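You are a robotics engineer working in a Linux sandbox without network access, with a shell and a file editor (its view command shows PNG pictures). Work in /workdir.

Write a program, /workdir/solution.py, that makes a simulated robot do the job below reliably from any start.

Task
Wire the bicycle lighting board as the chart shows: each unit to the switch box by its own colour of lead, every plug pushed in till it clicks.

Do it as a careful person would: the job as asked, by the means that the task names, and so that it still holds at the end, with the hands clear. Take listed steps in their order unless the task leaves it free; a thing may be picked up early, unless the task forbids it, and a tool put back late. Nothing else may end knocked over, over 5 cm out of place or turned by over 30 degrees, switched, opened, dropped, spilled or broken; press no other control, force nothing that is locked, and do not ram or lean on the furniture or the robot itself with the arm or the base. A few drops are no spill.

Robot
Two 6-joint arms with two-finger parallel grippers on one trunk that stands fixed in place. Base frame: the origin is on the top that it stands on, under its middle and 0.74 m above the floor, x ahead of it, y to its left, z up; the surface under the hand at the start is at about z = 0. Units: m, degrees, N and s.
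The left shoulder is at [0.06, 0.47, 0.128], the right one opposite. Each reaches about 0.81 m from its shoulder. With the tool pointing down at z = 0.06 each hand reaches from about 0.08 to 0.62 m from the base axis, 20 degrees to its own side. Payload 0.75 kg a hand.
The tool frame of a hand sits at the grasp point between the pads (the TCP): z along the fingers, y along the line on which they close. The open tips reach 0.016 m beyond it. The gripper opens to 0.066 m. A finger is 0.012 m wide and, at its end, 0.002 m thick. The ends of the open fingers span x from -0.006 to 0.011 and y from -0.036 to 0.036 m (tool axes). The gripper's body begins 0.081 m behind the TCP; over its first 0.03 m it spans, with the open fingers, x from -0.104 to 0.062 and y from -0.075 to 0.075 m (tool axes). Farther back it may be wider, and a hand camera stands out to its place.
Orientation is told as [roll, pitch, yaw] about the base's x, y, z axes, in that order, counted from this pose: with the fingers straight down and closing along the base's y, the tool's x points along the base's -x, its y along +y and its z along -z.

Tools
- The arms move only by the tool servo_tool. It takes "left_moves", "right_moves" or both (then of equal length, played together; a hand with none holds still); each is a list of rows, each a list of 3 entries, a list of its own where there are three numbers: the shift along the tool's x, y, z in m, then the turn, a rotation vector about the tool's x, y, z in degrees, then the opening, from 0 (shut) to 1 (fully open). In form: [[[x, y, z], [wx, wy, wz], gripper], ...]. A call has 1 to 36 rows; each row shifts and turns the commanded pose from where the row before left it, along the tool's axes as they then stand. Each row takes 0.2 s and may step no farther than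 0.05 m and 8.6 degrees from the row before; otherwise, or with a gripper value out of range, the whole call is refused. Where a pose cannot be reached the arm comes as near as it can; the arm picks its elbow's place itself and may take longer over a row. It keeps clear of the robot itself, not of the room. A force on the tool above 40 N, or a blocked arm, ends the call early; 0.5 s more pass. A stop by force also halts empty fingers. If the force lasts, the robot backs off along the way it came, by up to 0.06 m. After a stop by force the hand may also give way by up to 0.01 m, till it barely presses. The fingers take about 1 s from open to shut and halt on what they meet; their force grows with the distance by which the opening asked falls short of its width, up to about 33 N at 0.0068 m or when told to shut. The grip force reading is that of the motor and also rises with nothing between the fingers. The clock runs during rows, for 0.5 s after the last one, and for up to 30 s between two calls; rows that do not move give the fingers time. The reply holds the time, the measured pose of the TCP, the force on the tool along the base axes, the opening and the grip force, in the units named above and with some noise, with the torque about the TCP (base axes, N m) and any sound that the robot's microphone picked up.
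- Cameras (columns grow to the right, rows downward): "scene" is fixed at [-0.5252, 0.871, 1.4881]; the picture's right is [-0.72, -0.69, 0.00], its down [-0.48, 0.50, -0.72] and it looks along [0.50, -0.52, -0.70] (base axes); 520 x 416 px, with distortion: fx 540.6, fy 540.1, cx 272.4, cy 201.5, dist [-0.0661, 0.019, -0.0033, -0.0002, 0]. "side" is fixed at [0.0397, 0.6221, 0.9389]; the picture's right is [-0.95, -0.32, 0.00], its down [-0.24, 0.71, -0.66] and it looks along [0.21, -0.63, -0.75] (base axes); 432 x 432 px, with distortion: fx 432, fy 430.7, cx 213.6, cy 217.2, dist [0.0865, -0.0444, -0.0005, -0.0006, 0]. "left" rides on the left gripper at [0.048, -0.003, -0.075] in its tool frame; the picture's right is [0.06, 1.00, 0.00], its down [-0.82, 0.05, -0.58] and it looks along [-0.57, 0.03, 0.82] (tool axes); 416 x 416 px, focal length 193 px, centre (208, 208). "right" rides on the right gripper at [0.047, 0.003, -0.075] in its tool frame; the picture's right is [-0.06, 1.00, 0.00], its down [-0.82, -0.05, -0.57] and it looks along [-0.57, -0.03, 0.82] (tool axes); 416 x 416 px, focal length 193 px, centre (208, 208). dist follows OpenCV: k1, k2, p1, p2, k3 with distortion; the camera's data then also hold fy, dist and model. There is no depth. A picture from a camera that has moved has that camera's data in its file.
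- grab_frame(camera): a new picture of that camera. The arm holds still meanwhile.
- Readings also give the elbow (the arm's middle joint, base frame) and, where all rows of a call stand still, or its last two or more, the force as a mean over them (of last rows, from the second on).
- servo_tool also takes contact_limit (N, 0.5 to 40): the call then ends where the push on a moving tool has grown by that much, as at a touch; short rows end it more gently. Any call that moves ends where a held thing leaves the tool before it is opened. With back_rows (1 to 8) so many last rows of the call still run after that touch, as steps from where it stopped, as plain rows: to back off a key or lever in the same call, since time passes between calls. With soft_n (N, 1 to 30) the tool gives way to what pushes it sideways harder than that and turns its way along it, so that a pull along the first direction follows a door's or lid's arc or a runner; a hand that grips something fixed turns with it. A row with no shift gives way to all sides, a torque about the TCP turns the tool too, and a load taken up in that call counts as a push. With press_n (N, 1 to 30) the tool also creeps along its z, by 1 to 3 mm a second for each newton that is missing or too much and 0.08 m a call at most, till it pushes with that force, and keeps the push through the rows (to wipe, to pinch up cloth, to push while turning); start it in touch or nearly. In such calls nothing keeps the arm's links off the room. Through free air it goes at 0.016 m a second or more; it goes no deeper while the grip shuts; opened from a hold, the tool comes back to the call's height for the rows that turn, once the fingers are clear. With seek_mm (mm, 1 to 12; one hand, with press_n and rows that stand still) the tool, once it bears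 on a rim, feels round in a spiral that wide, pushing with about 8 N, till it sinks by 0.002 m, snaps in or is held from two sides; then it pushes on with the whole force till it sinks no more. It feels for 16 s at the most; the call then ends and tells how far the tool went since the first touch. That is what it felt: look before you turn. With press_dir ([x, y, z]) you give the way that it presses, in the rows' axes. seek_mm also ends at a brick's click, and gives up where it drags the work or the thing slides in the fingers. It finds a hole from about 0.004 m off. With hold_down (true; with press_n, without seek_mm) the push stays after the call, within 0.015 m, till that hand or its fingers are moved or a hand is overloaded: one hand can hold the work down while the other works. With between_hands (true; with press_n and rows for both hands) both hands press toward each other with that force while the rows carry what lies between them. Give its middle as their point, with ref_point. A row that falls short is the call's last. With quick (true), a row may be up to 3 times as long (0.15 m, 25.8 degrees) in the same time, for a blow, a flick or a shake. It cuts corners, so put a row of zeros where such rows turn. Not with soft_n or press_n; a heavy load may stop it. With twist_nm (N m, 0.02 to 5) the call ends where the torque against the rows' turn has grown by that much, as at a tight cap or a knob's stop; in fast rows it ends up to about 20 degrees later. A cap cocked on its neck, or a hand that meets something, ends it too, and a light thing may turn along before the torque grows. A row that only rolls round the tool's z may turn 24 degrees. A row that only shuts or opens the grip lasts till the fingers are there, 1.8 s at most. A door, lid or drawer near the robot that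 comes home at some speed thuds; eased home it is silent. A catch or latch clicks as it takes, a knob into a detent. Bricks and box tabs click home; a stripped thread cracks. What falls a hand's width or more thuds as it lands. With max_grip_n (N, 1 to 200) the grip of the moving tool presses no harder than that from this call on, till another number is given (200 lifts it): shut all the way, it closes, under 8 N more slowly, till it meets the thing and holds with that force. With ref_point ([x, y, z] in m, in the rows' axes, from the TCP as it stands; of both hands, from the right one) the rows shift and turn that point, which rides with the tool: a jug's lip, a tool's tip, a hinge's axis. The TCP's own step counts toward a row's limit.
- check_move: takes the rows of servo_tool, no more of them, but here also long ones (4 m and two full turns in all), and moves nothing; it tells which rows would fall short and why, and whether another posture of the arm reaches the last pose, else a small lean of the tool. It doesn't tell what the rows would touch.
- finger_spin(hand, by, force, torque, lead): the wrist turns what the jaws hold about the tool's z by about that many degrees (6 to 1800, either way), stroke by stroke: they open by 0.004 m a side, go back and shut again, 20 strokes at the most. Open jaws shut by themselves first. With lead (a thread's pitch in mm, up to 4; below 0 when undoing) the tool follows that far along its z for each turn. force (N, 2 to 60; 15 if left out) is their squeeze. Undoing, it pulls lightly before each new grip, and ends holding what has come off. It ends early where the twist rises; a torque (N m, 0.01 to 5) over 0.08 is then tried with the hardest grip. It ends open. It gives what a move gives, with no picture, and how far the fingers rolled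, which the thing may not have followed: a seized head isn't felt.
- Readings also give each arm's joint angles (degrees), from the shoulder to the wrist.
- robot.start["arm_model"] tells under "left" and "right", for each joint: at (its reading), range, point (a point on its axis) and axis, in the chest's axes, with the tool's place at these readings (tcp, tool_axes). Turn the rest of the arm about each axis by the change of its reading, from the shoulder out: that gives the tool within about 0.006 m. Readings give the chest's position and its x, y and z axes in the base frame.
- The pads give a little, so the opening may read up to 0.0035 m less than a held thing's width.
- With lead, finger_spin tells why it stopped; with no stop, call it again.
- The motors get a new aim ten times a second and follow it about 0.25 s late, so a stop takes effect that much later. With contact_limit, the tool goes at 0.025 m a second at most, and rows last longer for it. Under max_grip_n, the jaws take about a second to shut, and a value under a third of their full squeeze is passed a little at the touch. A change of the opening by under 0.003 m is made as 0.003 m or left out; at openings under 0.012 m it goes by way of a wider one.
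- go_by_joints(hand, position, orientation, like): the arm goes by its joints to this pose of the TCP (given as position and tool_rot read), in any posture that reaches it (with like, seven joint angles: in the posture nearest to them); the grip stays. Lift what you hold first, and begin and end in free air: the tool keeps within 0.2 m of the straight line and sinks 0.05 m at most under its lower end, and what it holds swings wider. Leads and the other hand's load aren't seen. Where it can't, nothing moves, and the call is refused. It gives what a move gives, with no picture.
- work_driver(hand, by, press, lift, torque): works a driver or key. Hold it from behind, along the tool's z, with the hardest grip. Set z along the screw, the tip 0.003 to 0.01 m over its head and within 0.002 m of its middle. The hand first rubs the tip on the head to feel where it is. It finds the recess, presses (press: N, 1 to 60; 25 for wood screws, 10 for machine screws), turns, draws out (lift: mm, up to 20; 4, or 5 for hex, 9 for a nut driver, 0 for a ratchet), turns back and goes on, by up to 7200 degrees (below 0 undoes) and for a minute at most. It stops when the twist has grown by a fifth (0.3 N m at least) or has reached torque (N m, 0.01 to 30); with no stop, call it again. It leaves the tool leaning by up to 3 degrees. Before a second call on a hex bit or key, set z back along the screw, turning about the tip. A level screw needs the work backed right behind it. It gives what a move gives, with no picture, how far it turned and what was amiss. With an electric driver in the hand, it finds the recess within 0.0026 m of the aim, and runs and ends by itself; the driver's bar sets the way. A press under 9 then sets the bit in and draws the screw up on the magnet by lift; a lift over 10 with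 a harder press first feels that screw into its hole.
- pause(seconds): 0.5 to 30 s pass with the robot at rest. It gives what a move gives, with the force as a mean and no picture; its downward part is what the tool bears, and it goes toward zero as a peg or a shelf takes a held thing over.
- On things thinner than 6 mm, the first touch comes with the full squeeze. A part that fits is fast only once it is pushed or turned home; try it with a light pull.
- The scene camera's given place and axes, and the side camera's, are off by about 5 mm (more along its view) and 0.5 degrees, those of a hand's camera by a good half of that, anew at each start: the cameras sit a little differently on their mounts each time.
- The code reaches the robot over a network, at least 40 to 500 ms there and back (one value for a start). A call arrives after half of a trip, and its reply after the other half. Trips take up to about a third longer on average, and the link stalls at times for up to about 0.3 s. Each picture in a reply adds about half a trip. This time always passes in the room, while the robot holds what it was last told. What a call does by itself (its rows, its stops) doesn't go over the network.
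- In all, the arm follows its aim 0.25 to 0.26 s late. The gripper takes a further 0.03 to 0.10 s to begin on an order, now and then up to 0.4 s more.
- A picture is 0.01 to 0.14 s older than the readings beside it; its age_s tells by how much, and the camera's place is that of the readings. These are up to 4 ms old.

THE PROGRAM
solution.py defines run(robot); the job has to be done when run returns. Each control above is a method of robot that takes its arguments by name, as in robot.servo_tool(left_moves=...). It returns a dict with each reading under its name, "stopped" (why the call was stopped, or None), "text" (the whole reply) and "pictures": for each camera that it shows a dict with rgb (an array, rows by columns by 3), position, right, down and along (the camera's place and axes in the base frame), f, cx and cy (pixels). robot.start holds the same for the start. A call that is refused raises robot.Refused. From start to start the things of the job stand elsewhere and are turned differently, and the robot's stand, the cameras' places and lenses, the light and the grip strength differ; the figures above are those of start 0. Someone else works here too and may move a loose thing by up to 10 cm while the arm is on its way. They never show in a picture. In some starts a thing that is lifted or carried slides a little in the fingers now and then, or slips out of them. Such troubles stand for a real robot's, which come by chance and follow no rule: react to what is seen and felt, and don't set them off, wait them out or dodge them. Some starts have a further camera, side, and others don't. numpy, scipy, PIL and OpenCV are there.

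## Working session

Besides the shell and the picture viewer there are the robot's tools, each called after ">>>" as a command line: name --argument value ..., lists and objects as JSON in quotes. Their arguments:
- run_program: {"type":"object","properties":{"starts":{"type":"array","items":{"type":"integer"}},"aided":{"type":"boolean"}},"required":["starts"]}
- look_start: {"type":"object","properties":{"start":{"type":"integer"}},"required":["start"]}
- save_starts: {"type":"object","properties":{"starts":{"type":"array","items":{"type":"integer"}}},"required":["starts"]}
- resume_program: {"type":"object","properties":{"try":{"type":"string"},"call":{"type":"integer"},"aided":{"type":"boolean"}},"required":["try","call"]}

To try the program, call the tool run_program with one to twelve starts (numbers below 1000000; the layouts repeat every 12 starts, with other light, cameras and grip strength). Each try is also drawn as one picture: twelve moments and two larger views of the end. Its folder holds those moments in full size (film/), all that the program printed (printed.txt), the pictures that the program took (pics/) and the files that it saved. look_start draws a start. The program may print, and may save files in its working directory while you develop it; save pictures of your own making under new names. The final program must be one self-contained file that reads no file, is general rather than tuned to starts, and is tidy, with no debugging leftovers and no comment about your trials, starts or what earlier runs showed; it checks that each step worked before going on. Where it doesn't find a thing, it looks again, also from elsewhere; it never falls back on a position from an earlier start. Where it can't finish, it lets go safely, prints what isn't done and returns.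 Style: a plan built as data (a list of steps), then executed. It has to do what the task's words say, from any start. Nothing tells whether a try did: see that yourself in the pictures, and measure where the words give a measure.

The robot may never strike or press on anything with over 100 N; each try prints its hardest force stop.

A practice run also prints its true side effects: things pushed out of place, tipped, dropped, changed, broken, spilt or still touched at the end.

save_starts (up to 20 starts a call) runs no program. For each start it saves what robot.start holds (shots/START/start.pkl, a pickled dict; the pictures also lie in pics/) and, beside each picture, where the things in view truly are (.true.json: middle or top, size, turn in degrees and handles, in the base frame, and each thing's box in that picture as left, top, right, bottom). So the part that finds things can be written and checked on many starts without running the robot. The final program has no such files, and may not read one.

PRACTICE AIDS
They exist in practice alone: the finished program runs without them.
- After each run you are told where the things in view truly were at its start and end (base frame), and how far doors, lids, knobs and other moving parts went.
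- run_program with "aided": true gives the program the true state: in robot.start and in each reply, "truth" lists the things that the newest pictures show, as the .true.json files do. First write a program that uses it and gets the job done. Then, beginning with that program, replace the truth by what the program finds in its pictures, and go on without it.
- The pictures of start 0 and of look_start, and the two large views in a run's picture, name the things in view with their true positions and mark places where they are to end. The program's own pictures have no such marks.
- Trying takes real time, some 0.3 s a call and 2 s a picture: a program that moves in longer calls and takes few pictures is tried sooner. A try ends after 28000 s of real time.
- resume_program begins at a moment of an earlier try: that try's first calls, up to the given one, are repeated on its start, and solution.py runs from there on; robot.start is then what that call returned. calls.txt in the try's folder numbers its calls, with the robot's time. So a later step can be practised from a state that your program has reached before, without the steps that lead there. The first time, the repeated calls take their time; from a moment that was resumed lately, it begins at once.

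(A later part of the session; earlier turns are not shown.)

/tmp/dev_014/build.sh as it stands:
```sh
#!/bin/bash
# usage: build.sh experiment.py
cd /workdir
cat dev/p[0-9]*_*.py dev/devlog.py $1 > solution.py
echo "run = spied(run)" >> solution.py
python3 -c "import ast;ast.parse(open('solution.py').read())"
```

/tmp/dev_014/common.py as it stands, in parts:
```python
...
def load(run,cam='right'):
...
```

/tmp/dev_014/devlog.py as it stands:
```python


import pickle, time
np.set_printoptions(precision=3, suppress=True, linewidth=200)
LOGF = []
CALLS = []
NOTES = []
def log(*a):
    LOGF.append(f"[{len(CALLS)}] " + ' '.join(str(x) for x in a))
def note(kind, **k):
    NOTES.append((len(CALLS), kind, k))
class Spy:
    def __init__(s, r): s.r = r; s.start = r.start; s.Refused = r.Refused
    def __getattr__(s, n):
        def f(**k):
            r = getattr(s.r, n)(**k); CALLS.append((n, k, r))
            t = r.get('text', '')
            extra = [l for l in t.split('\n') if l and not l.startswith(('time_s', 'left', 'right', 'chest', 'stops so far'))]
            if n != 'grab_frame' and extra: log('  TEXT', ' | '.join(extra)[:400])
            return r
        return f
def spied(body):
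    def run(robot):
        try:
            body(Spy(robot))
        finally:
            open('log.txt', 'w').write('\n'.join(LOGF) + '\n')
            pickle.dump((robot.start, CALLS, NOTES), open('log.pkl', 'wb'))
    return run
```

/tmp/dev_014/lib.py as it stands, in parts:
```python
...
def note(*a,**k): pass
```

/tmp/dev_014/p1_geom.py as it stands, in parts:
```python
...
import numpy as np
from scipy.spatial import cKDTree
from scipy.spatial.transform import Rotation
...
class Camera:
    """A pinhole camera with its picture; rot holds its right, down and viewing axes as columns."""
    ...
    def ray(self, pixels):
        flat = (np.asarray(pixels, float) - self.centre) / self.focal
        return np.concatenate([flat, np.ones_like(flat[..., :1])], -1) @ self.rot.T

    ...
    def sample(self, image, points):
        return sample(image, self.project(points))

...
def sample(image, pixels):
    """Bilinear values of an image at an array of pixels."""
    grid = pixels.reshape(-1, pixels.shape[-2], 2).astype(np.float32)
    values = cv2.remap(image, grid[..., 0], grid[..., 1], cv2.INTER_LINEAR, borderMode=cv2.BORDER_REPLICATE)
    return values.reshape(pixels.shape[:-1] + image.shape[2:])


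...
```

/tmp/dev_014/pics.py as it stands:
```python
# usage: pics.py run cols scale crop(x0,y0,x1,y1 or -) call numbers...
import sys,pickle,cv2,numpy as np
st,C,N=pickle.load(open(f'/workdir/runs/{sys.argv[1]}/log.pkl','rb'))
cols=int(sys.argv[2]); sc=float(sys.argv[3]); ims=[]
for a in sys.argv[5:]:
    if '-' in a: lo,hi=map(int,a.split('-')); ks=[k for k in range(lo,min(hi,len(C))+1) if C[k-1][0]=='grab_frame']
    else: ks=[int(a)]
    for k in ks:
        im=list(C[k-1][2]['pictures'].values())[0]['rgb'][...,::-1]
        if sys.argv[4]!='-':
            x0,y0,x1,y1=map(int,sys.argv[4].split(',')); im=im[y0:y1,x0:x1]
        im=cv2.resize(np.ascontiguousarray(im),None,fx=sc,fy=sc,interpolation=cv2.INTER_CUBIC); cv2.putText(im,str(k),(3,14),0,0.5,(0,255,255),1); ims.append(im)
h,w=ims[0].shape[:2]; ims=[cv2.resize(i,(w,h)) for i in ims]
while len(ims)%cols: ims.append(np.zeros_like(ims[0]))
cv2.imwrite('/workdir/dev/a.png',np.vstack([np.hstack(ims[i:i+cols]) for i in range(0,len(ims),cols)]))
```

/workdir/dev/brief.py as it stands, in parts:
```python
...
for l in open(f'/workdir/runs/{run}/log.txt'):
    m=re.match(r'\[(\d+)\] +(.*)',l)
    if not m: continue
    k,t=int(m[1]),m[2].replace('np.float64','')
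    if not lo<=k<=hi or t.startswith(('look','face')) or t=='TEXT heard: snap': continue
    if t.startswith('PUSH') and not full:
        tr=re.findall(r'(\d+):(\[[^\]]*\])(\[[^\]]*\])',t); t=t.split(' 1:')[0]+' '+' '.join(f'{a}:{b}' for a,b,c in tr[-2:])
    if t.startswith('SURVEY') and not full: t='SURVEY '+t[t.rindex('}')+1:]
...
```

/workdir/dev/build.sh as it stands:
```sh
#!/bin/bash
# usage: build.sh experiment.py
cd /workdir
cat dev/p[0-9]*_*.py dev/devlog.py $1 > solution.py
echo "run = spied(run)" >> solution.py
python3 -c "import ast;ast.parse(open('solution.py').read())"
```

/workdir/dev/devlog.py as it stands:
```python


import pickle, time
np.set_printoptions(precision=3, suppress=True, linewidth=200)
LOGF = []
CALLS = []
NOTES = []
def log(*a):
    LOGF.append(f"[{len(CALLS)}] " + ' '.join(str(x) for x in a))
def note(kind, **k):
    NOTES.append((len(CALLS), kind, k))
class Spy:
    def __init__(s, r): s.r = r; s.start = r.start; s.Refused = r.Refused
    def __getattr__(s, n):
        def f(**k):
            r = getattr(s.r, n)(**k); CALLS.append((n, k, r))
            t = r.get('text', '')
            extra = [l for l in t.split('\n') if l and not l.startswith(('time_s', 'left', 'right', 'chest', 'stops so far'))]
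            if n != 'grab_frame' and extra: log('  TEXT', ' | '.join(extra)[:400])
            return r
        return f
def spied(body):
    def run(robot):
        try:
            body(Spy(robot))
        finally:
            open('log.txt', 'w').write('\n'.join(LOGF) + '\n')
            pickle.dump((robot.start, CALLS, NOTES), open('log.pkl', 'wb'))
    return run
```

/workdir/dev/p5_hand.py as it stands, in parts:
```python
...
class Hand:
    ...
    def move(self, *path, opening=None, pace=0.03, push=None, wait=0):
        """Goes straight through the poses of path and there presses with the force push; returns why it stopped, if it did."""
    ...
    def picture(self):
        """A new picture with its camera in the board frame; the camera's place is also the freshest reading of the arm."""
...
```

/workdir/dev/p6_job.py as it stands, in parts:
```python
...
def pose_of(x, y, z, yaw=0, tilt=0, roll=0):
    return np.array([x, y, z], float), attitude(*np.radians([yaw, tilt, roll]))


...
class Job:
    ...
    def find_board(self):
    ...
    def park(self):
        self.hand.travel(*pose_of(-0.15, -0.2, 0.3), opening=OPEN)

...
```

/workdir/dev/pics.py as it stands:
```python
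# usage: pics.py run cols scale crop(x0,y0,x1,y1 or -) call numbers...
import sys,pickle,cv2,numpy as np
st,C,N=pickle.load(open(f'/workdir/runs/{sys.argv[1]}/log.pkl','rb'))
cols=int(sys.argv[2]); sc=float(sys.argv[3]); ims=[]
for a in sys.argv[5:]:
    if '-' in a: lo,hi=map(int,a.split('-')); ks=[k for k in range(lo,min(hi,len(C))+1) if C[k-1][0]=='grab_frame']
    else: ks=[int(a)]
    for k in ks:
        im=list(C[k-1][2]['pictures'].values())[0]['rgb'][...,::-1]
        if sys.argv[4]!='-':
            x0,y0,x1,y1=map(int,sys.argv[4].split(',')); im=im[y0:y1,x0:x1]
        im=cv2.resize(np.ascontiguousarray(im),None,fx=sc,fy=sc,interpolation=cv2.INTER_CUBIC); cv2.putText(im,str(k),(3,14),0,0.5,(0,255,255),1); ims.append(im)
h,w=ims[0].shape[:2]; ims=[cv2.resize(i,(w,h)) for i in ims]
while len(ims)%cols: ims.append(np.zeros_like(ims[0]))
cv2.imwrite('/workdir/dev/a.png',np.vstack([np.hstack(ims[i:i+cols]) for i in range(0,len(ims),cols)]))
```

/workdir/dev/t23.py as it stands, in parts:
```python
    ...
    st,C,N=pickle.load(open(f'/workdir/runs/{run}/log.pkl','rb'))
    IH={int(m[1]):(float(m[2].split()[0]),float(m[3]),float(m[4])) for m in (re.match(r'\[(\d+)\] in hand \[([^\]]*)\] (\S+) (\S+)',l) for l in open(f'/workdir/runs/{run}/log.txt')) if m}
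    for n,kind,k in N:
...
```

```bash
cd /workdir/dev; cat > summ.py <<'E'
# usage: summ.py glob... : one block per run with only the unusual events
import sys,re,glob,os
for g in sys.argv[1:]:
  for d in sorted(glob.glob(f'/workdir/runs/{g}')):
    if not os.path.exists(d+'/log.txt'): continue
    ev=[];forces=[];snaps=0;order='';hands=[];gaps=[]
    for l in open(d+'/log.txt'):
        m=re.match(r'\[(\d+)\] +(.*)',l)
        if not m: continue
        k,t=int(m[1]),m[2].replace('np.float64','')
        if t.startswith('PUSH'):
            tr=re.findall(r'(\d+):(\[[^\]]*\])(\[[^\]]*\])',t); forces.append(f"{tr[-1][0]}{'' if 'True' in t else '!'}"+(f"/{len(tr)}" if len(tr)>12 else ''))
        if t.startswith('TEXT'):
            snaps+=t.count('snap')
            if t!='TEXT heard: snap': ev.append(f'{k} {t[5:90]}')
        if t.startswith('ORDER') and not order: order=''.join(w[:2] if w[0]!='b' else w[:3] for w in re.findall(r"'(\w+)'",t))
        if t.startswith(('TROUBLE','TUG','PRESS')): ev.append(f'{k} {t[:90]}')
        if t.startswith('in hand'): hands.append([float(x) for x in re.findall(r'-?\d+\.?\d*',t)[:4]])
        if t.startswith('SEAT'): gaps+=[re.sub(r'\s+','',t[t.index('['):])] if t.count('(')>1 else []
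    import numpy as np
    h=np.array(hands).reshape(-1,4)
    print(os.path.basename(d),order,'snaps',snaps,' '.join(forces),'| hand max x %.1f rise %.1f min score %.2f'%(abs(h[:,0]).max(),abs(h[:,2]).max(),h[:,3].min()) if len(h) else '',*gaps)
    for e in ev: print('    ',e)
    p=open(d+'/printed.txt').read().strip() if os.path.exists(d+'/printed.txt') else ''
    if p: print('    PRINTED',p[-300:])
E
python3 summ.py '018_*' '019_*'; python3 pics.py 018_start17 3 1 - 29-52; ls ../runs/019_start25; cat ../runs/019_start25/calls.txt | tail -3
```

```text
018_start15 blareyebluwh snaps 10 19 19 17 17 15 15 17 17 17 15 | hand max x 2.5 rise 4.5 min score 0.29
018_start16 blareyebluwh snaps 10 17 17 17 17 17 17 19/14 15 15 19 | hand max x 4.3 rise 5.4 min score 0.25
018_start17 blareyebluwh snaps 10 19 15 19/13 17 17 17 19 17 15 19 | hand max x 4.1 rise 4.4 min score 0.21
     52 TROUBLE a blue plug is no longer where it was
018_start24 blareyebluwh snaps 10 17 19 17 17 15 17 19 17 15 19 | hand max x 3.9 rise 4.4 min score 0.34
019_start19 rewhyeblubla snaps 10 15 19/20 17 15 15 17 19/13 15 17 17 | hand max x 2.0 rise 5.8 min score 0.27
019_start20 blareyebluwh snaps 10 15 17 15 17 15 15 15 17 17 19 | hand max x 1.6 rise 5.9 min score 0.18
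019_start21 rewhyeblubla snaps 10 19 17 13 15 19 19 17 13 22/23 15 | hand max x 2.2 rise 5.1 min score 0.20
     522 heard: snap | stopped in row 3 (right hand): the arm was blocked; the commanded pose 
019_start22 blareyebluwh snaps 10 17 17 19 19 17 17 17 19 15 17 | hand max x 1.8 rise 7.1 min score 0.23
     52 TROUBLE a white plug is no longer where it was
019_start25 blareyebluwh snaps 10 19 17 19 19 19 17 17 17 17 19 | hand max x 5.0 rise 4.6 min score 0.21
calls.txt
film
film.png
log.pkl
log.txt
pics
printed.txt
solution.py
551 796.1 s servo_tool
552 796.2 s grab_frame
553 800.8 s servo_tool
```

View /workdir/dev/a.png

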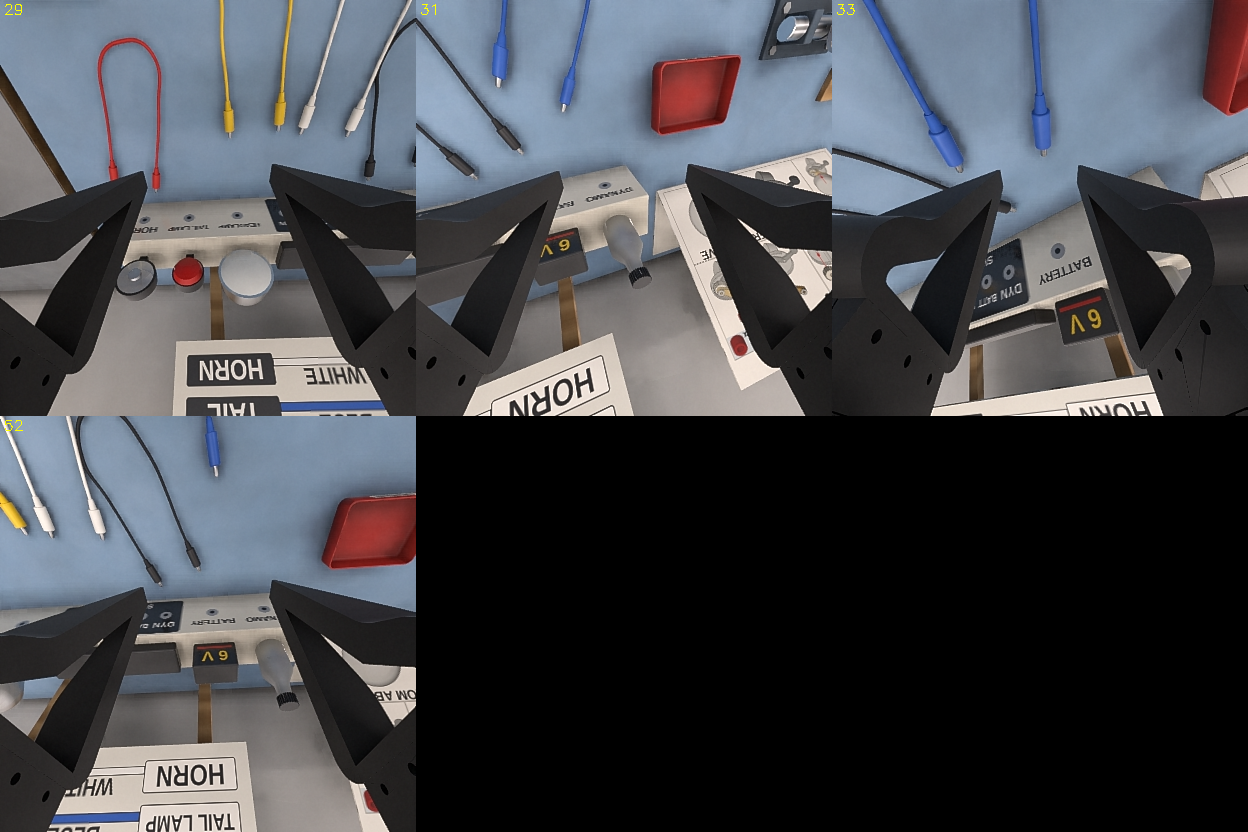

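```bash
cd /workdir/dev; cp -r /workdir/dev /tmp/dev_019; cat > e21.py <<'E'
def run(robot):
    job = Job(robot)
    job.find_board()
    for view in [(-0.12, 0.0, 0.2, 0, 45), (-0.10, -0.03, 0.25, 0, 55), (-0.15, 0.05, 0.22, -8, 50), (-0.12, -0.15, 0.22, 15, 50), (-0.06, -0.02, 0.25, 0, 55)]:
        job.hand.move(pose_of(*view), wait=2)
        camera = job.hand.picture()
        note('chart', cam=camera.__dict__)
        log('q', np.degrees(job.hand.q))
    job.park()
E
bash build.sh dev/e21.py
```

```text
(no output)
```

>>> run_program --starts '[24,19,27]' --aided true

```text
start 24: the program ran to its end; ended at 39 s after 28 calls; force stops 0; side effects: none; picture: runs/020_start24/film.png
truly, at the start (base frame, m): blue lead middle [0.184, 0.035, 0.004]; blue plug middle [0.279, 0.079, 0.006], turned 98.0 degrees; blue plug middle [0.286, 0.015, 0.006], turned 98.0 degrees; black lead middle [0.263, 0.034, 0.003]; black plug middle [0.367, 0.021, 0.006], turned 65.0 degrees; black plug middle [0.34, -0.037, 0.006], turned 65.0 degrees; white lead middle [0.237, -0.114, 0.003]; white plug middle [0.338, -0.141, 0.006], turned 57.0 degrees; white plug middle [0.303, -0.195, 0.006], turned 57.0 degrees; yellow lead middle [0.202, -0.274, 0.003]; yellow plug middle [0.305, -0.254, 0.006], turned 83.0 degrees; yellow plug middle [0.297, -0.318, 0.006], turned 83.0 degrees; red lead middle [0.261, -0.452, 0.003]; red plug middle [0.359, -0.419, 0.006], turned 91.0 degrees; red plug middle [0.36, -0.483, 0.006], turned 91.0 degrees; bell leaflet middle [0.572, 0.37, 0.133], turned -90.0 degrees
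truly, at the end (base frame, m): blue lead middle [0.184, 0.035, 0.004]; blue plug middle [0.279, 0.079, 0.006], turned 98.0 degrees; blue plug middle [0.286, 0.015, 0.006], turned 98.0 degrees; black lead middle [0.263, 0.034, 0.003]; black plug middle [0.367, 0.021, 0.006], turned 65.0 degrees; black plug middle [0.34, -0.037, 0.006], turned 65.0 degrees; white lead middle [0.237, -0.114, 0.003]; white plug middle [0.338, -0.141, 0.006], turned 57.0 degrees; white plug middle [0.303, -0.195, 0.006], turned 57.0 degrees; yellow lead middle [0.202, -0.274, 0.003]; yellow plug middle [0.305, -0.254, 0.006], turned 83.0 degrees; yellow plug middle [0.297, -0.318, 0.006], turned 83.0 degrees; red lead middle [0.261, -0.452, 0.003]; red plug middle [0.359, -0.419, 0.006], turned 91.0 degrees; red plug middle [0.36, -0.483, 0.006], turned 91.0 degrees; bell leaflet middle [0.572, 0.37, 0.133], turned -90.0 degrees

start 19: the program ran to its end; ended at 37 s after 28 calls; force stops 0; side effects: none; picture: runs/020_start19/film.png
truly, at the start (base frame, m): blue lead middle [0.282, 0.092, 0.003]; blue plug middle [0.384, 0.07, 0.006], turned 60.0 degrees; blue plug middle [0.352, 0.015, 0.006], turned 60.0 degrees; black lead middle [0.241, -0.037, 0.003]; black plug middle [0.342, -0.064, 0.006], turned 57.0 degrees; black plug middle [0.307, -0.118, 0.006], turned 57.0 degrees; white lead middle [0.325, -0.191, 0.003]; white plug middle [0.424, -0.158, 0.006], turned 90.0 degrees; white plug middle [0.424, -0.222, 0.006], turned 90.0 degrees; yellow lead middle [0.215, -0.181, 0.003]; yellow plug middle [0.318, -0.193, 0.006], turned 65.0 degrees; yellow plug middle [0.291, -0.251, 0.006], turned 65.0 degrees; red lead middle [0.278, -0.404,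 0.003]; red plug middle [0.383, -0.404, 0.006], turned 72.0 degrees; red plug middle [0.363, -0.465, 0.006], turned 72.0 degrees; thumb lever middle [0.296, 0.386, 0.056], turned to -0.0 degrees (shut 0.0, open 24.0)
truly, at the end (base frame, m): blue lead middle [0.282, 0.092, 0.003]; blue plug middle [0.384, 0.07, 0.006], turned 60.0 degrees; blue plug middle [0.352, 0.015, 0.006], turned 60.0 degrees; black lead middle [0.241, -0.037, 0.003]; black plug middle [0.342, -0.064, 0.006], turned 57.0 degrees; black plug middle [0.307, -0.118, 0.006], turned 57.0 degrees; white lead middle [0.325, -0.191, 0.003]; white plug middle [0.424, -0.158, 0.006], turned 90.0 degrees; white plug middle [0.424, -0.222, 0.006], turned 90.0 degrees; yellow lead middle [0.215, -0.181, 0.003]; yellow plug middle [0.318, -0.193, 0.006], turned 65.0 degrees; yellow plug middle [0.291, -0.251, 0.006], turned 65.0 degrees; red lead middle [0.278, -0.404, 0.003]; red plug middle [0.383, -0.404, 0.006], turned 72.0 degrees; red plug middle [0.363, -0.465, 0.006], turned 72.0 degrees; thumb lever middle [0.296, 0.386, 0.056], turned to -0.0 degrees (shut 0.0, open 24.0)
truly, parts that move: thumb lever turns from 0 (shut) to 24 (open) degrees: -0 at the start, -0 to -0 on the way, -0 at the end

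start 27: the program ran to its end; ended at 45 s after 28 calls; force stops 0; side effects: none; picture: runs/020_start27/film.png
truly, at the start (base frame, m): blue lead middle [0.167, 0.05, 0.003]; blue plug middle [0.27, 0.037, 0.006], turned 65.0 degrees; blue plug middle [0.243, -0.021, 0.006], turned 65.0 degrees; black lead middle [0.268, -0.105, 0.003]; black plug middle [0.362, -0.061, 0.006], turned 97.0 degrees; black plug middle [0.37, -0.124, 0.006], turned 97.0 degrees; white lead middle [0.231, -0.206, 0.003]; white plug middle [0.324, -0.159, 0.006], turned 99.0 degrees; white plug middle [0.334, -0.222, 0.006], turned 99.0 degrees; yellow lead middle [0.193, -0.29, 0.003]; yellow plug middle [0.292, -0.256, 0.006], turned 91.0 degrees; yellow plug middle [0.293, -0.32, 0.006], turned 91.0 degrees; red lead middle [0.265, -0.331, 0.004]; red plug middle [0.364, -0.296, 0.006], turned 93.0 degrees; red plug middle [0.364, -0.36, 0.006], turned 94.0 degrees; thumb lever middle [0.246, 0.386, 0.056], turned to -0.0 degrees (shut 0.0, open 24.0)
truly, at the end (base frame, m): blue lead middle [0.167, 0.05, 0.003]; blue plug middle [0.27, 0.037, 0.006], turned 65.0 degrees; blue plug middle [0.243, -0.021, 0.006], turned 65.0 degrees; black lead middle [0.268, -0.105, 0.003]; black plug middle [0.362, -0.061, 0.006], turned 97.0 degrees; black plug middle [0.37, -0.124, 0.006], turned 97.0 degrees; white lead middle [0.231, -0.206, 0.003]; white plug middle [0.324, -0.159, 0.006], turned 99.0 degrees; white plug middle [0.334, -0.222, 0.006], turned 99.0 degrees; yellow lead middle [0.193, -0.29, 0.003]; yellow plug middle [0.292, -0.256, 0.006], turned 91.0 degrees; yellow plug middle [0.293, -0.32, 0.006], turned 91.0 degrees; red lead middle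 [0.265, -0.331, 0.004]; red plug middle [0.364, -0.296, 0.006], turned 93.0 degrees; red plug middle [0.364, -0.36, 0.006], turned 94.0 degrees; thumb lever middle [0.246, 0.386, 0.056], turned to -0.0 degrees (shut 0.0, open 24.0)
truly, parts that move: thumb lever turns from 0 (shut) to 24 (open) degrees: -0 at the start, -0 to -0 on the way, -0 at the end
```

```bash
cd /workdir/dev; python3 pics.py 020_start24 3 1 - 18-28; cp a.png b.png; python3 pics.py 020_start19 3 1 - 18-22; python3 -c "
import cv2,numpy as np
a=cv2.imread('a.png');b=cv2.imread('b.png');b[416:,832:]=a[:,:416];cv2.imwrite('a.png',b)"; grep ' q ' ../runs/020_start24/log.txt ../runs/020_start19/log.txt; cat lib.py
```

```text
../runs/020_start24/log.txt:[19] q [ 74.33   -3.245 111.154 -49.947  66.033  93.544]
../runs/020_start24/log.txt:[21] q [ 73.958 -11.11  113.777 -59.183  68.16   93.83 ]
../runs/020_start24/log.txt:[23] q [ 83.349   6.631  97.394 -52.908  81.21  103.27 ]
../runs/020_start24/log.txt:[25] q [ 56.233 -40.536 139.739 -44.402  46.114  63.604]
../runs/020_start24/log.txt:[27] q [ 67.559  -6.375 109.67  -58.99   63.112  89.654]
../runs/020_start19/log.txt:[19] q [ 67.207  -0.539 107.251 -48.217  61.665  85.655]
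../runs/020_start19/log.txt:[21] q [ 65.218  -6.755 109.365 -57.581  61.162  86.86 ]
../runs/020_start19/log.txt:[23] q [ 76.796   9.344  94.163 -52.446  76.43   96.878]
../runs/020_start19/log.txt:[25] q [ 44.051 -32.513 134.358 -36.813  36.612  50.453]
../runs/020_start19/log.txt:[27] q [ 60.301  -0.833 103.322 -56.537  57.89   82.411]
import glob,pickle,sys,time,os
_d=os.path.dirname(os.path.abspath(__file__))
for _f in sorted(glob.glob(_d+'/p[0-9]*_*.py')): exec(compile(open(_f).read(),_f,'exec'))
np.set_printoptions(precision=4,suppress=True,linewidth=170)
def rpy(r): return Rotation.from_euler('xyz',r,degrees=True).as_matrix()@DOWN
def load_old(run,hand='right'):
    L=pickle.load(open(f'runs/{run}/log.pkl','rb')); st=L[0][1]; last=st; out=[]; ch=Chain(st,hand)
    for e in L[1:]:
        if 'right_position' in e[2]: last=e[2]
        if e[0]=='grab_frame' and e[1]['camera']==hand:
            p=e[2]['pictures'][hand]; q=ch.inverse(np.array(last[hand+'_position']),rpy(last[hand+'_tool_rot']),np.radians(last[hand+'_joint angles'])[JOINTS])
            t,R=ch.forward(q); Rc=orthonormal(np.stack([p['right'],p['down'],p['along']],1))
            out.append((q,Camera(p['rgb'],R.T@(p['position']-t),R.T@Rc,p['f'],np.array([p['cx'],p['cy']])-0.5)))
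    return st,ch,out
def log(*a): print(*a)
def note(*a,**k): pass
```

View /workdir/dev/a.png

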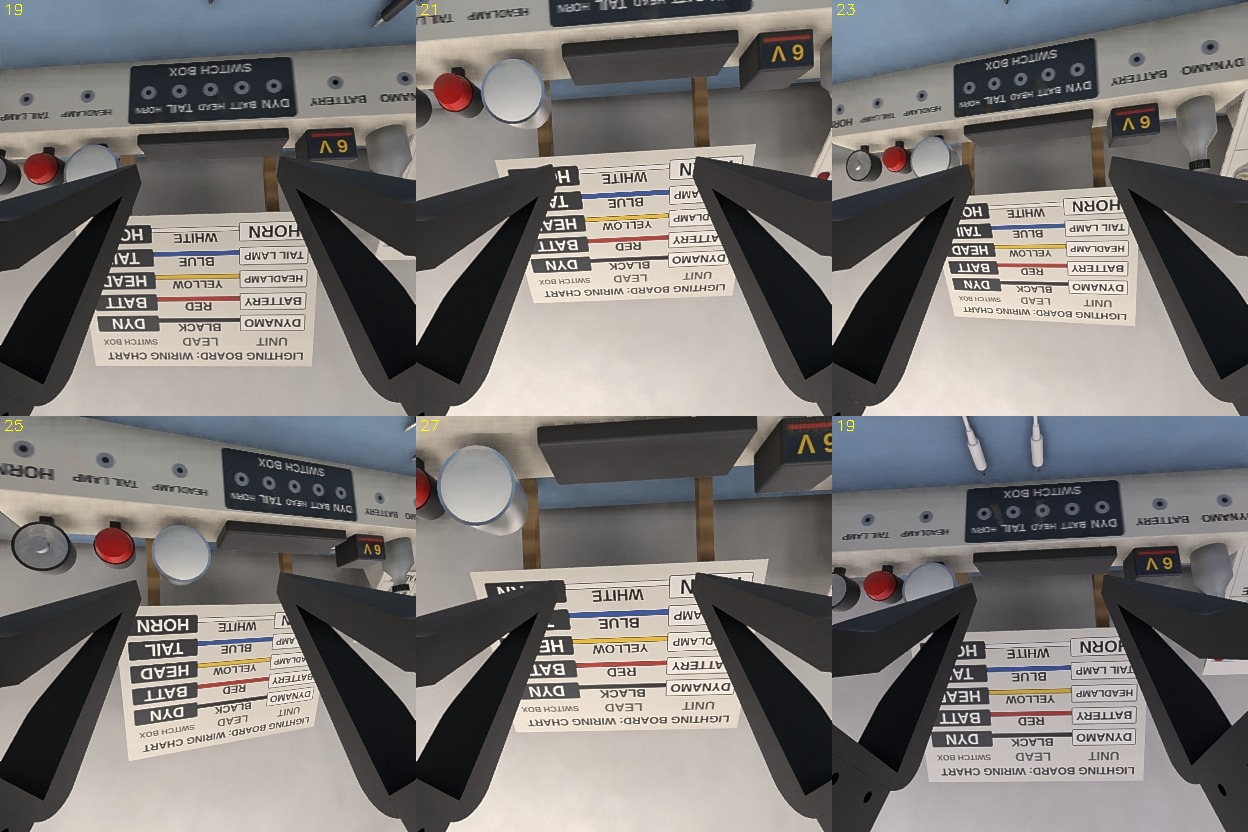

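```bash
cd /workdir/dev; cat > t25.py <<'E'
from lib import *
def cams(run):
    st,C,N=pickle.load(open(f'/workdir/runs/{run}/log.pkl','rb'))
    return {k:Camera(**d['cam']) for k,kind,d in N if kind=='chart'}
c=cams('020_start24')
def tri(obs):
    A=np.zeros((3,3));b=np.zeros(3)
    for k,p in obs.items():
        d=c[k].ray(p);d/=np.linalg.norm(d);P=np.eye(3)-np.outer(d,d);A+=P;b+=P@c[k].position
    return np.linalg.solve(A,b)
for o in [{19:(312,366),21:(316,295),23:(303,326),27:(321,312)},{19:(95,365),21:(114,305),23:(122,318),25:(128,344),27:(98,316)},{21:(340,144),27:(352,143)},{21:(79,160),27:(54,156)}]: print(tri(o))
ims=[]
for run in ('020_start24','020_start19','020_start27'):
    row=[]
    for k,cam in cams(run).items():
        y,z=np.meshgrid(np.arange(0.2,-0.2,-0.0015),np.arange(0.50,0.1,-0.0015))
        x=0.15+(z-0.14)*float(sys.argv[1])
        row.append(cam.sample(cam.rgb,np.stack([x,y,z],-1)))
    ims.append(np.hstack(row))
cv2.imwrite('a.png',np.vstack(ims)[...,::-1])
E
python3 t25.py 0.17
```

```text
[0.2241 0.1759 0.4563]
[ 0.2213 -0.2468  0.4562]
[0.1424 0.1855 0.1678]
[ 0.1245 -0.2423  0.1725]
```

View /workdir/dev/a.png

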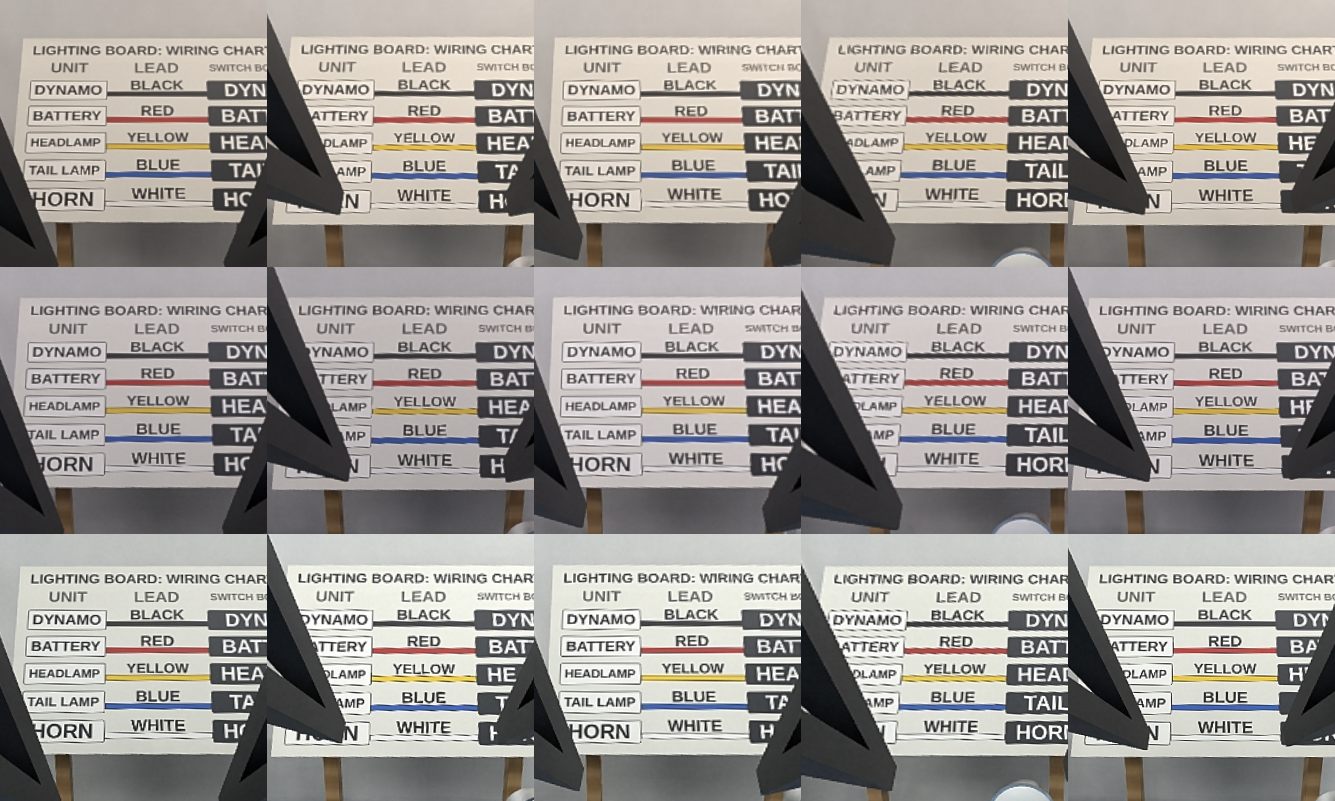

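```bash
cd /workdir/dev; cat >> p2_board.py <<'E'


# The chart leans behind the board. Its rows, from the top, each join a unit to a socket of the switch box by a coloured bar.
CHART_ROWS = [("DYNAMO", "DYN"), ("BATTERY", "BATT"), ("HEADLAMP", "HEAD"), ("TAIL LAMP", "TAIL"), ("HORN UNIT", "HORN")]
INKS = {"black": (0.3, 0.3, 0.3), "red": (0.8, 0.35, 0.33), "yellow": (0.98, 0.87, 0.42), "blue": (0.35, 0.48, 0.8), "white": (0.95, 0.95, 0.95)}


def chart_wiring(camera):
    """The two sockets for each colour of lead as the chart shows them, or None if its bars are not plain to see."""
    y, z = np.meshgrid(np.arange(-0.10, 0.03, 0.002), np.arange(0.394, 0.17, -0.001))
    strip = camera.sample(camera.rgb.astype(np.float32), np.stack([0.085 + 0.3 * z, y, z], -1))
    lines = np.percentile(strip, 70, axis=1)
    lines /= maximum_filter1d(lines, 45, axis=0) + 1
    bars = max((lines[first::44][:len(CHART_ROWS)] for first in range(44)), key=lambda bars: -bars.sum())
    gaps = np.linalg.norm(bars[:, None] - np.array(list(INKS.values())), axis=-1)
    log('chart', bars.round(2).tolist(), gaps.min(1).round(2))
    wiring = {list(INKS)[ink]: row for ink, row in zip(gaps.argmin(1), CHART_ROWS)}
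    return wiring if len(wiring) == len(CHART_ROWS) and gaps.min(1).max() < 0.35 else None
E
sed -i 's/^from scipy.spatial import cKDTree/from scipy.ndimage import maximum_filter1d\nfrom scipy.spatial import cKDTree/' p1_geom.py
cat > t26.py <<'E'
from lib import *
def cams(run):
    st,C,N=pickle.load(open(f'/workdir/runs/{run}/log.pkl','rb'))
    return {k:Camera(**d['cam']) for k,kind,d in N if kind=='chart'}
ims=[]
for run in ('020_start24','020_start19','020_start27'):
    for k,camera in cams(run).items():
        w=chart_wiring(camera)
        y, z = np.meshgrid(np.arange(-0.10, 0.03, 0.002), np.arange(0.394, 0.17, -0.001))
        strip = camera.sample(camera.rgb.astype(np.float32), np.stack([0.085 + 0.3 * z, y, z], -1))
        lines = np.percentile(strip, 70, axis=1); 
        lines /= maximum_filter1d(lines, 45, axis=0) + 1
        red=(lines[:,0]-lines[:,2]); yl=lines[:,1]-lines[:,2]
        print(run,k,w and list(w),'black',lines[:44].sum(1).argmin(),'red',lines[44:88,1].argmin()+44,'yellow',yl.argmax(),'blue',red.argmin())
        ims+=[strip,np.repeat(lines[:,None]*255,12,1)]
cv2.imwrite('a.png',np.hstack(ims)[...,::-1].clip(0,255).astype(np.uint8))
E
python3 t26.py
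```

```text
chart [[0.3199999928474426, 0.3100000023841858, 0.3100000023841858], [0.7099999785423279, 0.3400000035762787, 0.33000001311302185], [0.8399999737739563, 0.7799999713897705, 0.5699999928474426], [0.9900000095367432, 0.9700000286102295, 0.9300000071525574], [0.8999999761581421, 0.8799999952316284, 0.8600000143051147]] [0.03 0.09 0.23 0.04 0.12]
020_start24 19 None black 33 red 73 yellow 114 blue 156
chart [[0.7400000095367432, 0.7400000095367432, 0.7400000095367432], [0.699999988079071, 0.33000001311302185, 0.3199999928474426], [0.949999988079071, 0.8399999737739563, 0.4099999964237213], [0.41999998688697815, 0.4699999988079071, 0.6299999952316284], [0.8299999833106995, 0.8199999928474426, 0.800000011920929]] [0.36 0.11 0.04 0.18 0.23]
020_start24 21 None black 32 red 74 yellow 115 blue 157
chart [[0.9200000166893005, 0.949999988079071, 0.9599999785423279], [0.699999988079071, 0.4000000059604645, 0.38999998569488525], [0.9599999785423279, 0.8500000238418579, 0.41999998688697815], [0.36000001430511475, 0.41999998688697815, 0.6200000047683716], [0.7900000214576721, 0.7799999713897705, 0.7599999904632568]] [0.03 0.13 0.03 0.19 0.3 ]
020_start24 23 None black 32 red 73 yellow 115 blue 156
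chart [[0.3799999952316284, 0.3700000047683716, 0.36000001430511475], [0.699999988079071, 0.30000001192092896, 0.28999999165534973], [0.8700000047683716, 0.7799999713897705, 0.4399999976158142], [0.9100000262260437, 0.9200000166893005, 0.9599999785423279], [0.9200000166893005, 0.9100000262260437, 0.8899999856948853]] [0.12 0.12 0.15 0.05 0.08]
020_start24 25 None black 32 red 73 yellow 114 blue 156
chart [[0.6100000143051147, 0.6000000238418579, 0.5899999737739563], [0.7200000286102295, 0.3199999928474426, 0.3199999928474426], [0.949999988079071, 0.8399999737739563, 0.38999998569488525], [0.4399999976158142, 0.49000000953674316, 0.6399999856948853], [0.8600000143051147, 0.8500000238418579, 0.8299999833106995]] [0.35 0.09 0.05 0.19 0.18]
020_start24 27 None black 33 red 73 yellow 114 blue 157
chart [[0.30000001192092896, 0.30000001192092896, 0.3100000023841858], [0.7099999785423279, 0.3199999928474426, 0.3199999928474426], [0.949999988079071, 0.8399999737739563, 0.4300000071525574], [0.36000001430511475, 0.4300000071525574, 0.6200000047683716], [0.8199999928474426, 0.8100000023841858, 0.800000011920929]] [0.01 0.1  0.04 0.19 0.24]
020_start19 19 ['black', 'red', 'yellow', 'blue', 'white'] black 25 red 67 yellow 109 blue 152
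chart [[0.27000001072883606, 0.25999999046325684, 0.2800000011920929], [0.7200000286102295, 0.30000001192092896, 0.3100000023841858], [0.9399999976158142, 0.8299999833106995, 0.41999998688697815], [0.33000001311302185, 0.4000000059604645, 0.6000000238418579], [0.7799999713897705, 0.7699999809265137, 0.7699999809265137]] [0.05 0.09 0.05 0.22 0.31]
020_start19 21 ['black', 'red', 'yellow', 'blue', 'white'] black 25 red 68 yellow 110 blue 153
chart [[0.30000001192092896, 0.30000001192092896, 0.3100000023841858], [0.6800000071525574, 0.33000001311302185, 0.33000001311302185], [0.9300000071525574, 0.8299999833106995, 0.44999998807907104], [0.38999998569488525, 0.46000000834465027, 0.6499999761581421], [0.7599999904632568, 0.75, 0.7400000095367432]] [0.01 0.13 0.07 0.16 0.34]
020_start19 23 ['black', 'red', 'yellow', 'blue', 'white'] black 24 red 67 yellow 109 blue 152
chart [[0.25999999046325684, 0.25999999046325684, 0.27000001072883606], [0.699999988079071, 0.30000001192092896, 0.30000001192092896], [0.949999988079071, 0.8500000238418579, 0.4399999976158142], [0.3799999952316284, 0.4399999976158142, 0.6399999856948853], [0.800000011920929, 0.7900000214576721, 0.7799999713897705]] [0.07 0.11 0.04 0.17 0.28]
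020_start19 25 ['black', 'red', 'yellow', 'blue', 'white'] black 24 red 67 yellow 109 blue 152
chart [[0.30000001192092896, 0.28999999165534973, 0.3100000023841858], [0.7099999785423279, 0.3100000023841858, 0.3199999928474426], [0.949999988079071, 0.8399999737739563, 0.41999998688697815], [0.30000001192092896, 0.3799999952316284, 0.6200000047683716], [0.7599999904632568, 0.7599999904632568, 0.7599999904632568]] [0.01 0.1  0.04 0.22 0.33]
020_start19 27 ['black', 'red', 'yellow', 'blue', 'white'] black 26 red 67 yellow 110 blue 153
chart [[0.2800000011920929, 0.28999999165534973, 0.28999999165534973], [0.7300000190734863, 0.33000001311302185, 0.33000001311302185], [0.9599999785423279, 0.8500000238418579, 0.41999998688697815], [0.25999999046325684, 0.3400000035762787, 0.550000011920929], [0.7799999713897705, 0.7799999713897705, 0.7699999809265137]] [0.03 0.07 0.02 0.25 0.3 ]
020_start27 19 None black 27 red 68 yellow 110 blue 152
chart [[0.27000001072883606, 0.27000001072883606, 0.2800000011920929], [0.7599999904632568, 0.3199999928474426, 0.3100000023841858], [0.9800000190734863, 0.8799999952316284, 0.4099999964237213], [0.25999999046325684, 0.3700000047683716, 0.6000000238418579], [0.7799999713897705, 0.7900000214576721, 0.7699999809265137]] [0.04 0.05 0.01 0.25 0.3 ]
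020_start27 21 ['black', 'red', 'yellow', 'blue', 'white'] black 24 red 67 yellow 111 blue 154
chart [[0.28999999165534973, 0.30000001192092896, 0.30000001192092896], [0.7200000286102295, 0.33000001311302185, 0.3199999928474426], [0.9800000190734863, 0.8700000047683716, 0.4699999988079071], [0.25, 0.3499999940395355, 0.5699999928474426], [0.7200000286102295, 0.7300000190734863, 0.7099999785423279]] [0.01 0.08 0.05 0.28 0.4 ]
020_start27 23 None black 27 red 70 yellow 109 blue 152
chart [[0.25999999046325684, 0.27000001072883606, 0.27000001072883606], [0.7300000190734863, 0.3100000023841858, 0.30000001192092896], [0.9800000190734863, 0.8700000047683716, 0.4399999976158142], [0.27000001072883606, 0.3700000047683716, 0.5799999833106995], [0.7400000095367432, 0.75, 0.7300000190734863]] [0.06 0.09 0.02 0.26 0.36]
020_start27 25 None black 28 red 71 yellow 111 blue 153
chart [[0.28999999165534973, 0.28999999165534973, 0.30000001192092896], [0.7699999809265137, 0.3199999928474426, 0.3199999928474426], [0.949999988079071, 0.8399999737739563, 0.38999998569488525], [0.25999999046325684, 0.36000001430511475, 0.5899999737739563], [0.6800000071525574, 0.6800000071525574, 0.6700000166893005]] [0.02 0.04 0.05 0.26 0.41]
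020_start27 27 None black 27 red 70 yellow 111 blue 153
```

View /workdir/dev/a.png

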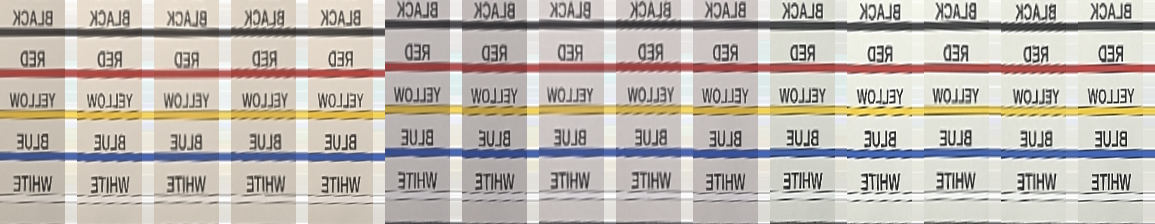

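```bash
cd /workdir/dev; python3 - <<'E'
s=open('p2_board.py').read()
s=s.replace('''INKS = {"black": (0.3, 0.3, 0.3), "red": (0.8, 0.35, 0.33), "yellow": (0.98, 0.87, 0.42), "blue": (0.35, 0.48, 0.8), "white": (0.95, 0.95, 0.95)}''',
'''INKS = {"black": (0.3, 0.3, 0.3), "red": (0.72, 0.32, 0.31), "yellow": (0.95, 0.85, 0.43), "blue": (0.3, 0.4, 0.6), "white": (0.88, 0.88, 0.88)}''')
s=s.replace("np.arange(0.394, 0.17, -0.001)","np.arange(0.386, 0.17, -0.001)")
s=s.replace("""    lines = np.percentile(strip, 70, axis=1)
    lines /= maximum_filter1d(lines, 45, axis=0) + 1
    bars = max((lines[first::44][:len(CHART_ROWS)] for first in range(44)), key=lambda bars: -bars.sum())
""","""    lines, pitch = np.percentile(cv2.blur(strip, (1, 3)), 70, axis=1), 42
    lines /= maximum_filter1d(lines, pitch, axis=0) + 1
    bars = min((lines[first::pitch][:len(CHART_ROWS)] for first in range(pitch)), key=np.sum)
""").replace("log('chart', bars.round(2).tolist(), gaps.min(1).round(2))","log('chart', gaps.min(1).round(2), (np.sort(gaps, 1)[:, 1] - gaps.min(1)).round(2))")
open('p2_board.py','w').write(s)
E
python3 t26.py | grep -v ^020 ; python3 t26.py | grep -c None
```

```text
chart [0.04 0.05 0.02 0.13 0.1 ] [0.24 0.39 0.45 0.3  0.41]
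chart [0.01 0.05 0.04 0.1  0.12] [0.3  0.38 0.42 0.31 0.41]
chart [0.02 0.11 0.05 0.18 0.01] [0.29 0.34 0.36 0.28 0.44]
chart [0.06 0.02 0.01 0.09 0.15] [0.3  0.39 0.45 0.31 0.4 ]
chart [0.04 0.09 0.06 0.12 0.14] [0.24 0.35 0.4  0.31 0.4 ]
chart [0.02 0.05 0.07 0.22 0.11] [0.27 0.38 0.4  0.27 0.3 ]
chart [0.03 0.01 0.04 0.12 0.08] [0.3  0.42 0.45 0.31 0.34]
chart [0.01 0.05 0.01 0.11 0.1 ] [0.3  0.35 0.43 0.31 0.3 ]
chart [0.03 0.04 0.07 0.2  0.19] [0.3  0.35 0.39 0.27 0.19]
chart [0.02 0.04 0.07 0.11 0.13] [0.28 0.42 0.45 0.31 0.27]
chart [0.03 0.08 0.16 0.18 0.15] [0.25 0.3  0.28 0.26 0.24]
chart [0.02 0.02 0.02 0.09 0.2 ] [0.3  0.41 0.45 0.31 0.19]
chart [0.01 0.05 0.14 0.06 0.17] [0.3  0.33 0.33 0.31 0.22]
chart [0.06 0.03 0.05 0.07 0.16] [0.3  0.36 0.42 0.31 0.23]
chart [0.02 0.03 0.1  0.16 0.2 ] [0.28 0.37 0.39 0.27 0.18]
0
```

```bash
cd /workdir/dev; grep -h '\] face' ../runs/01[89]_*/log.txt | cut -c1-90; for r in 018_start24 019_start19 019_start21; do grep '\] look' ../runs/$r/log.txt | head -8 | cut -c1-22 | tr '\n' ' '; echo; done; python3 -m black --version; python3 -m pycodestyle --version; python3 -m autopep8 --version; awk 'length>120' p[0-9]*.py | wc -l
```

```text
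[2] face 0.8536797165870667 [ 0.419 -0.155 -0.001] -0.03490658503988659
[2] face 0.8409387469291687 [ 0.417 -0.153  0.007] -0.03490658503988659
[2] face 0.9211561679840088 [ 0.42  -0.155  0.004] -0.03490658503988659
[2] face 0.846747875213623 [ 0.41  -0.153  0.01 ] 0.0
[2] face 0.618436336517334 [ 0.462 -0.148  0.002] 0.0
[2] face 0.8125607967376709 [ 0.394 -0.14  -0.004] -0.03490658503988659
[2] face 0.5983325242996216 [ 0.458 -0.149  0.   ] -0.03490658503988659
[2] face 0.8547279238700867 [ 0.419 -0.144  0.007] -0.06981317007977318
[2] face 0.8306512236595154 [ 0.417 -0.171 -0.005] 0.0
[3] look 18 0.02 [ 0.2 [5] look 8 0.03 [ 0.44 [7] look 8 0.03 [ 0.2  [9] look 8 0.03 [ 0.39 [11] look 9 0.04 [ 0.5 [13] look 9 0.05 [ 0.5 [15] look 8 0.05 [ 0.5 [17] look 4 0.06 [ 0.6 
[3] look 12 0.03 [ 0.0 [5] look 8 0.03 [-0.12 [7] look 8 0.05 [-0.31 [9] look 6 0.06 [-0.27 [11] look 10 0.04 [-0. [13] look 8 0.05 [-0.3 [15] look 9 0.08 [-0.1 [17] look 4 0.08 [-0.3 
[3] look 14 0.05 [ 0.0 [5] look 8 0.05 [-0.   [7] look 6 0.05 [-0.11 [9] look 6 0.04 [-0.2  [11] look 10 0.07 [-0. [13] look 8 0.06 [-0.3 [15] look 10 0.04 [-0. [17] look 6 0.05 [-0.4 
48
python3.13: No module named black
python3.13: No module named pycodestyle
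python3.13: No module named autopep8
```

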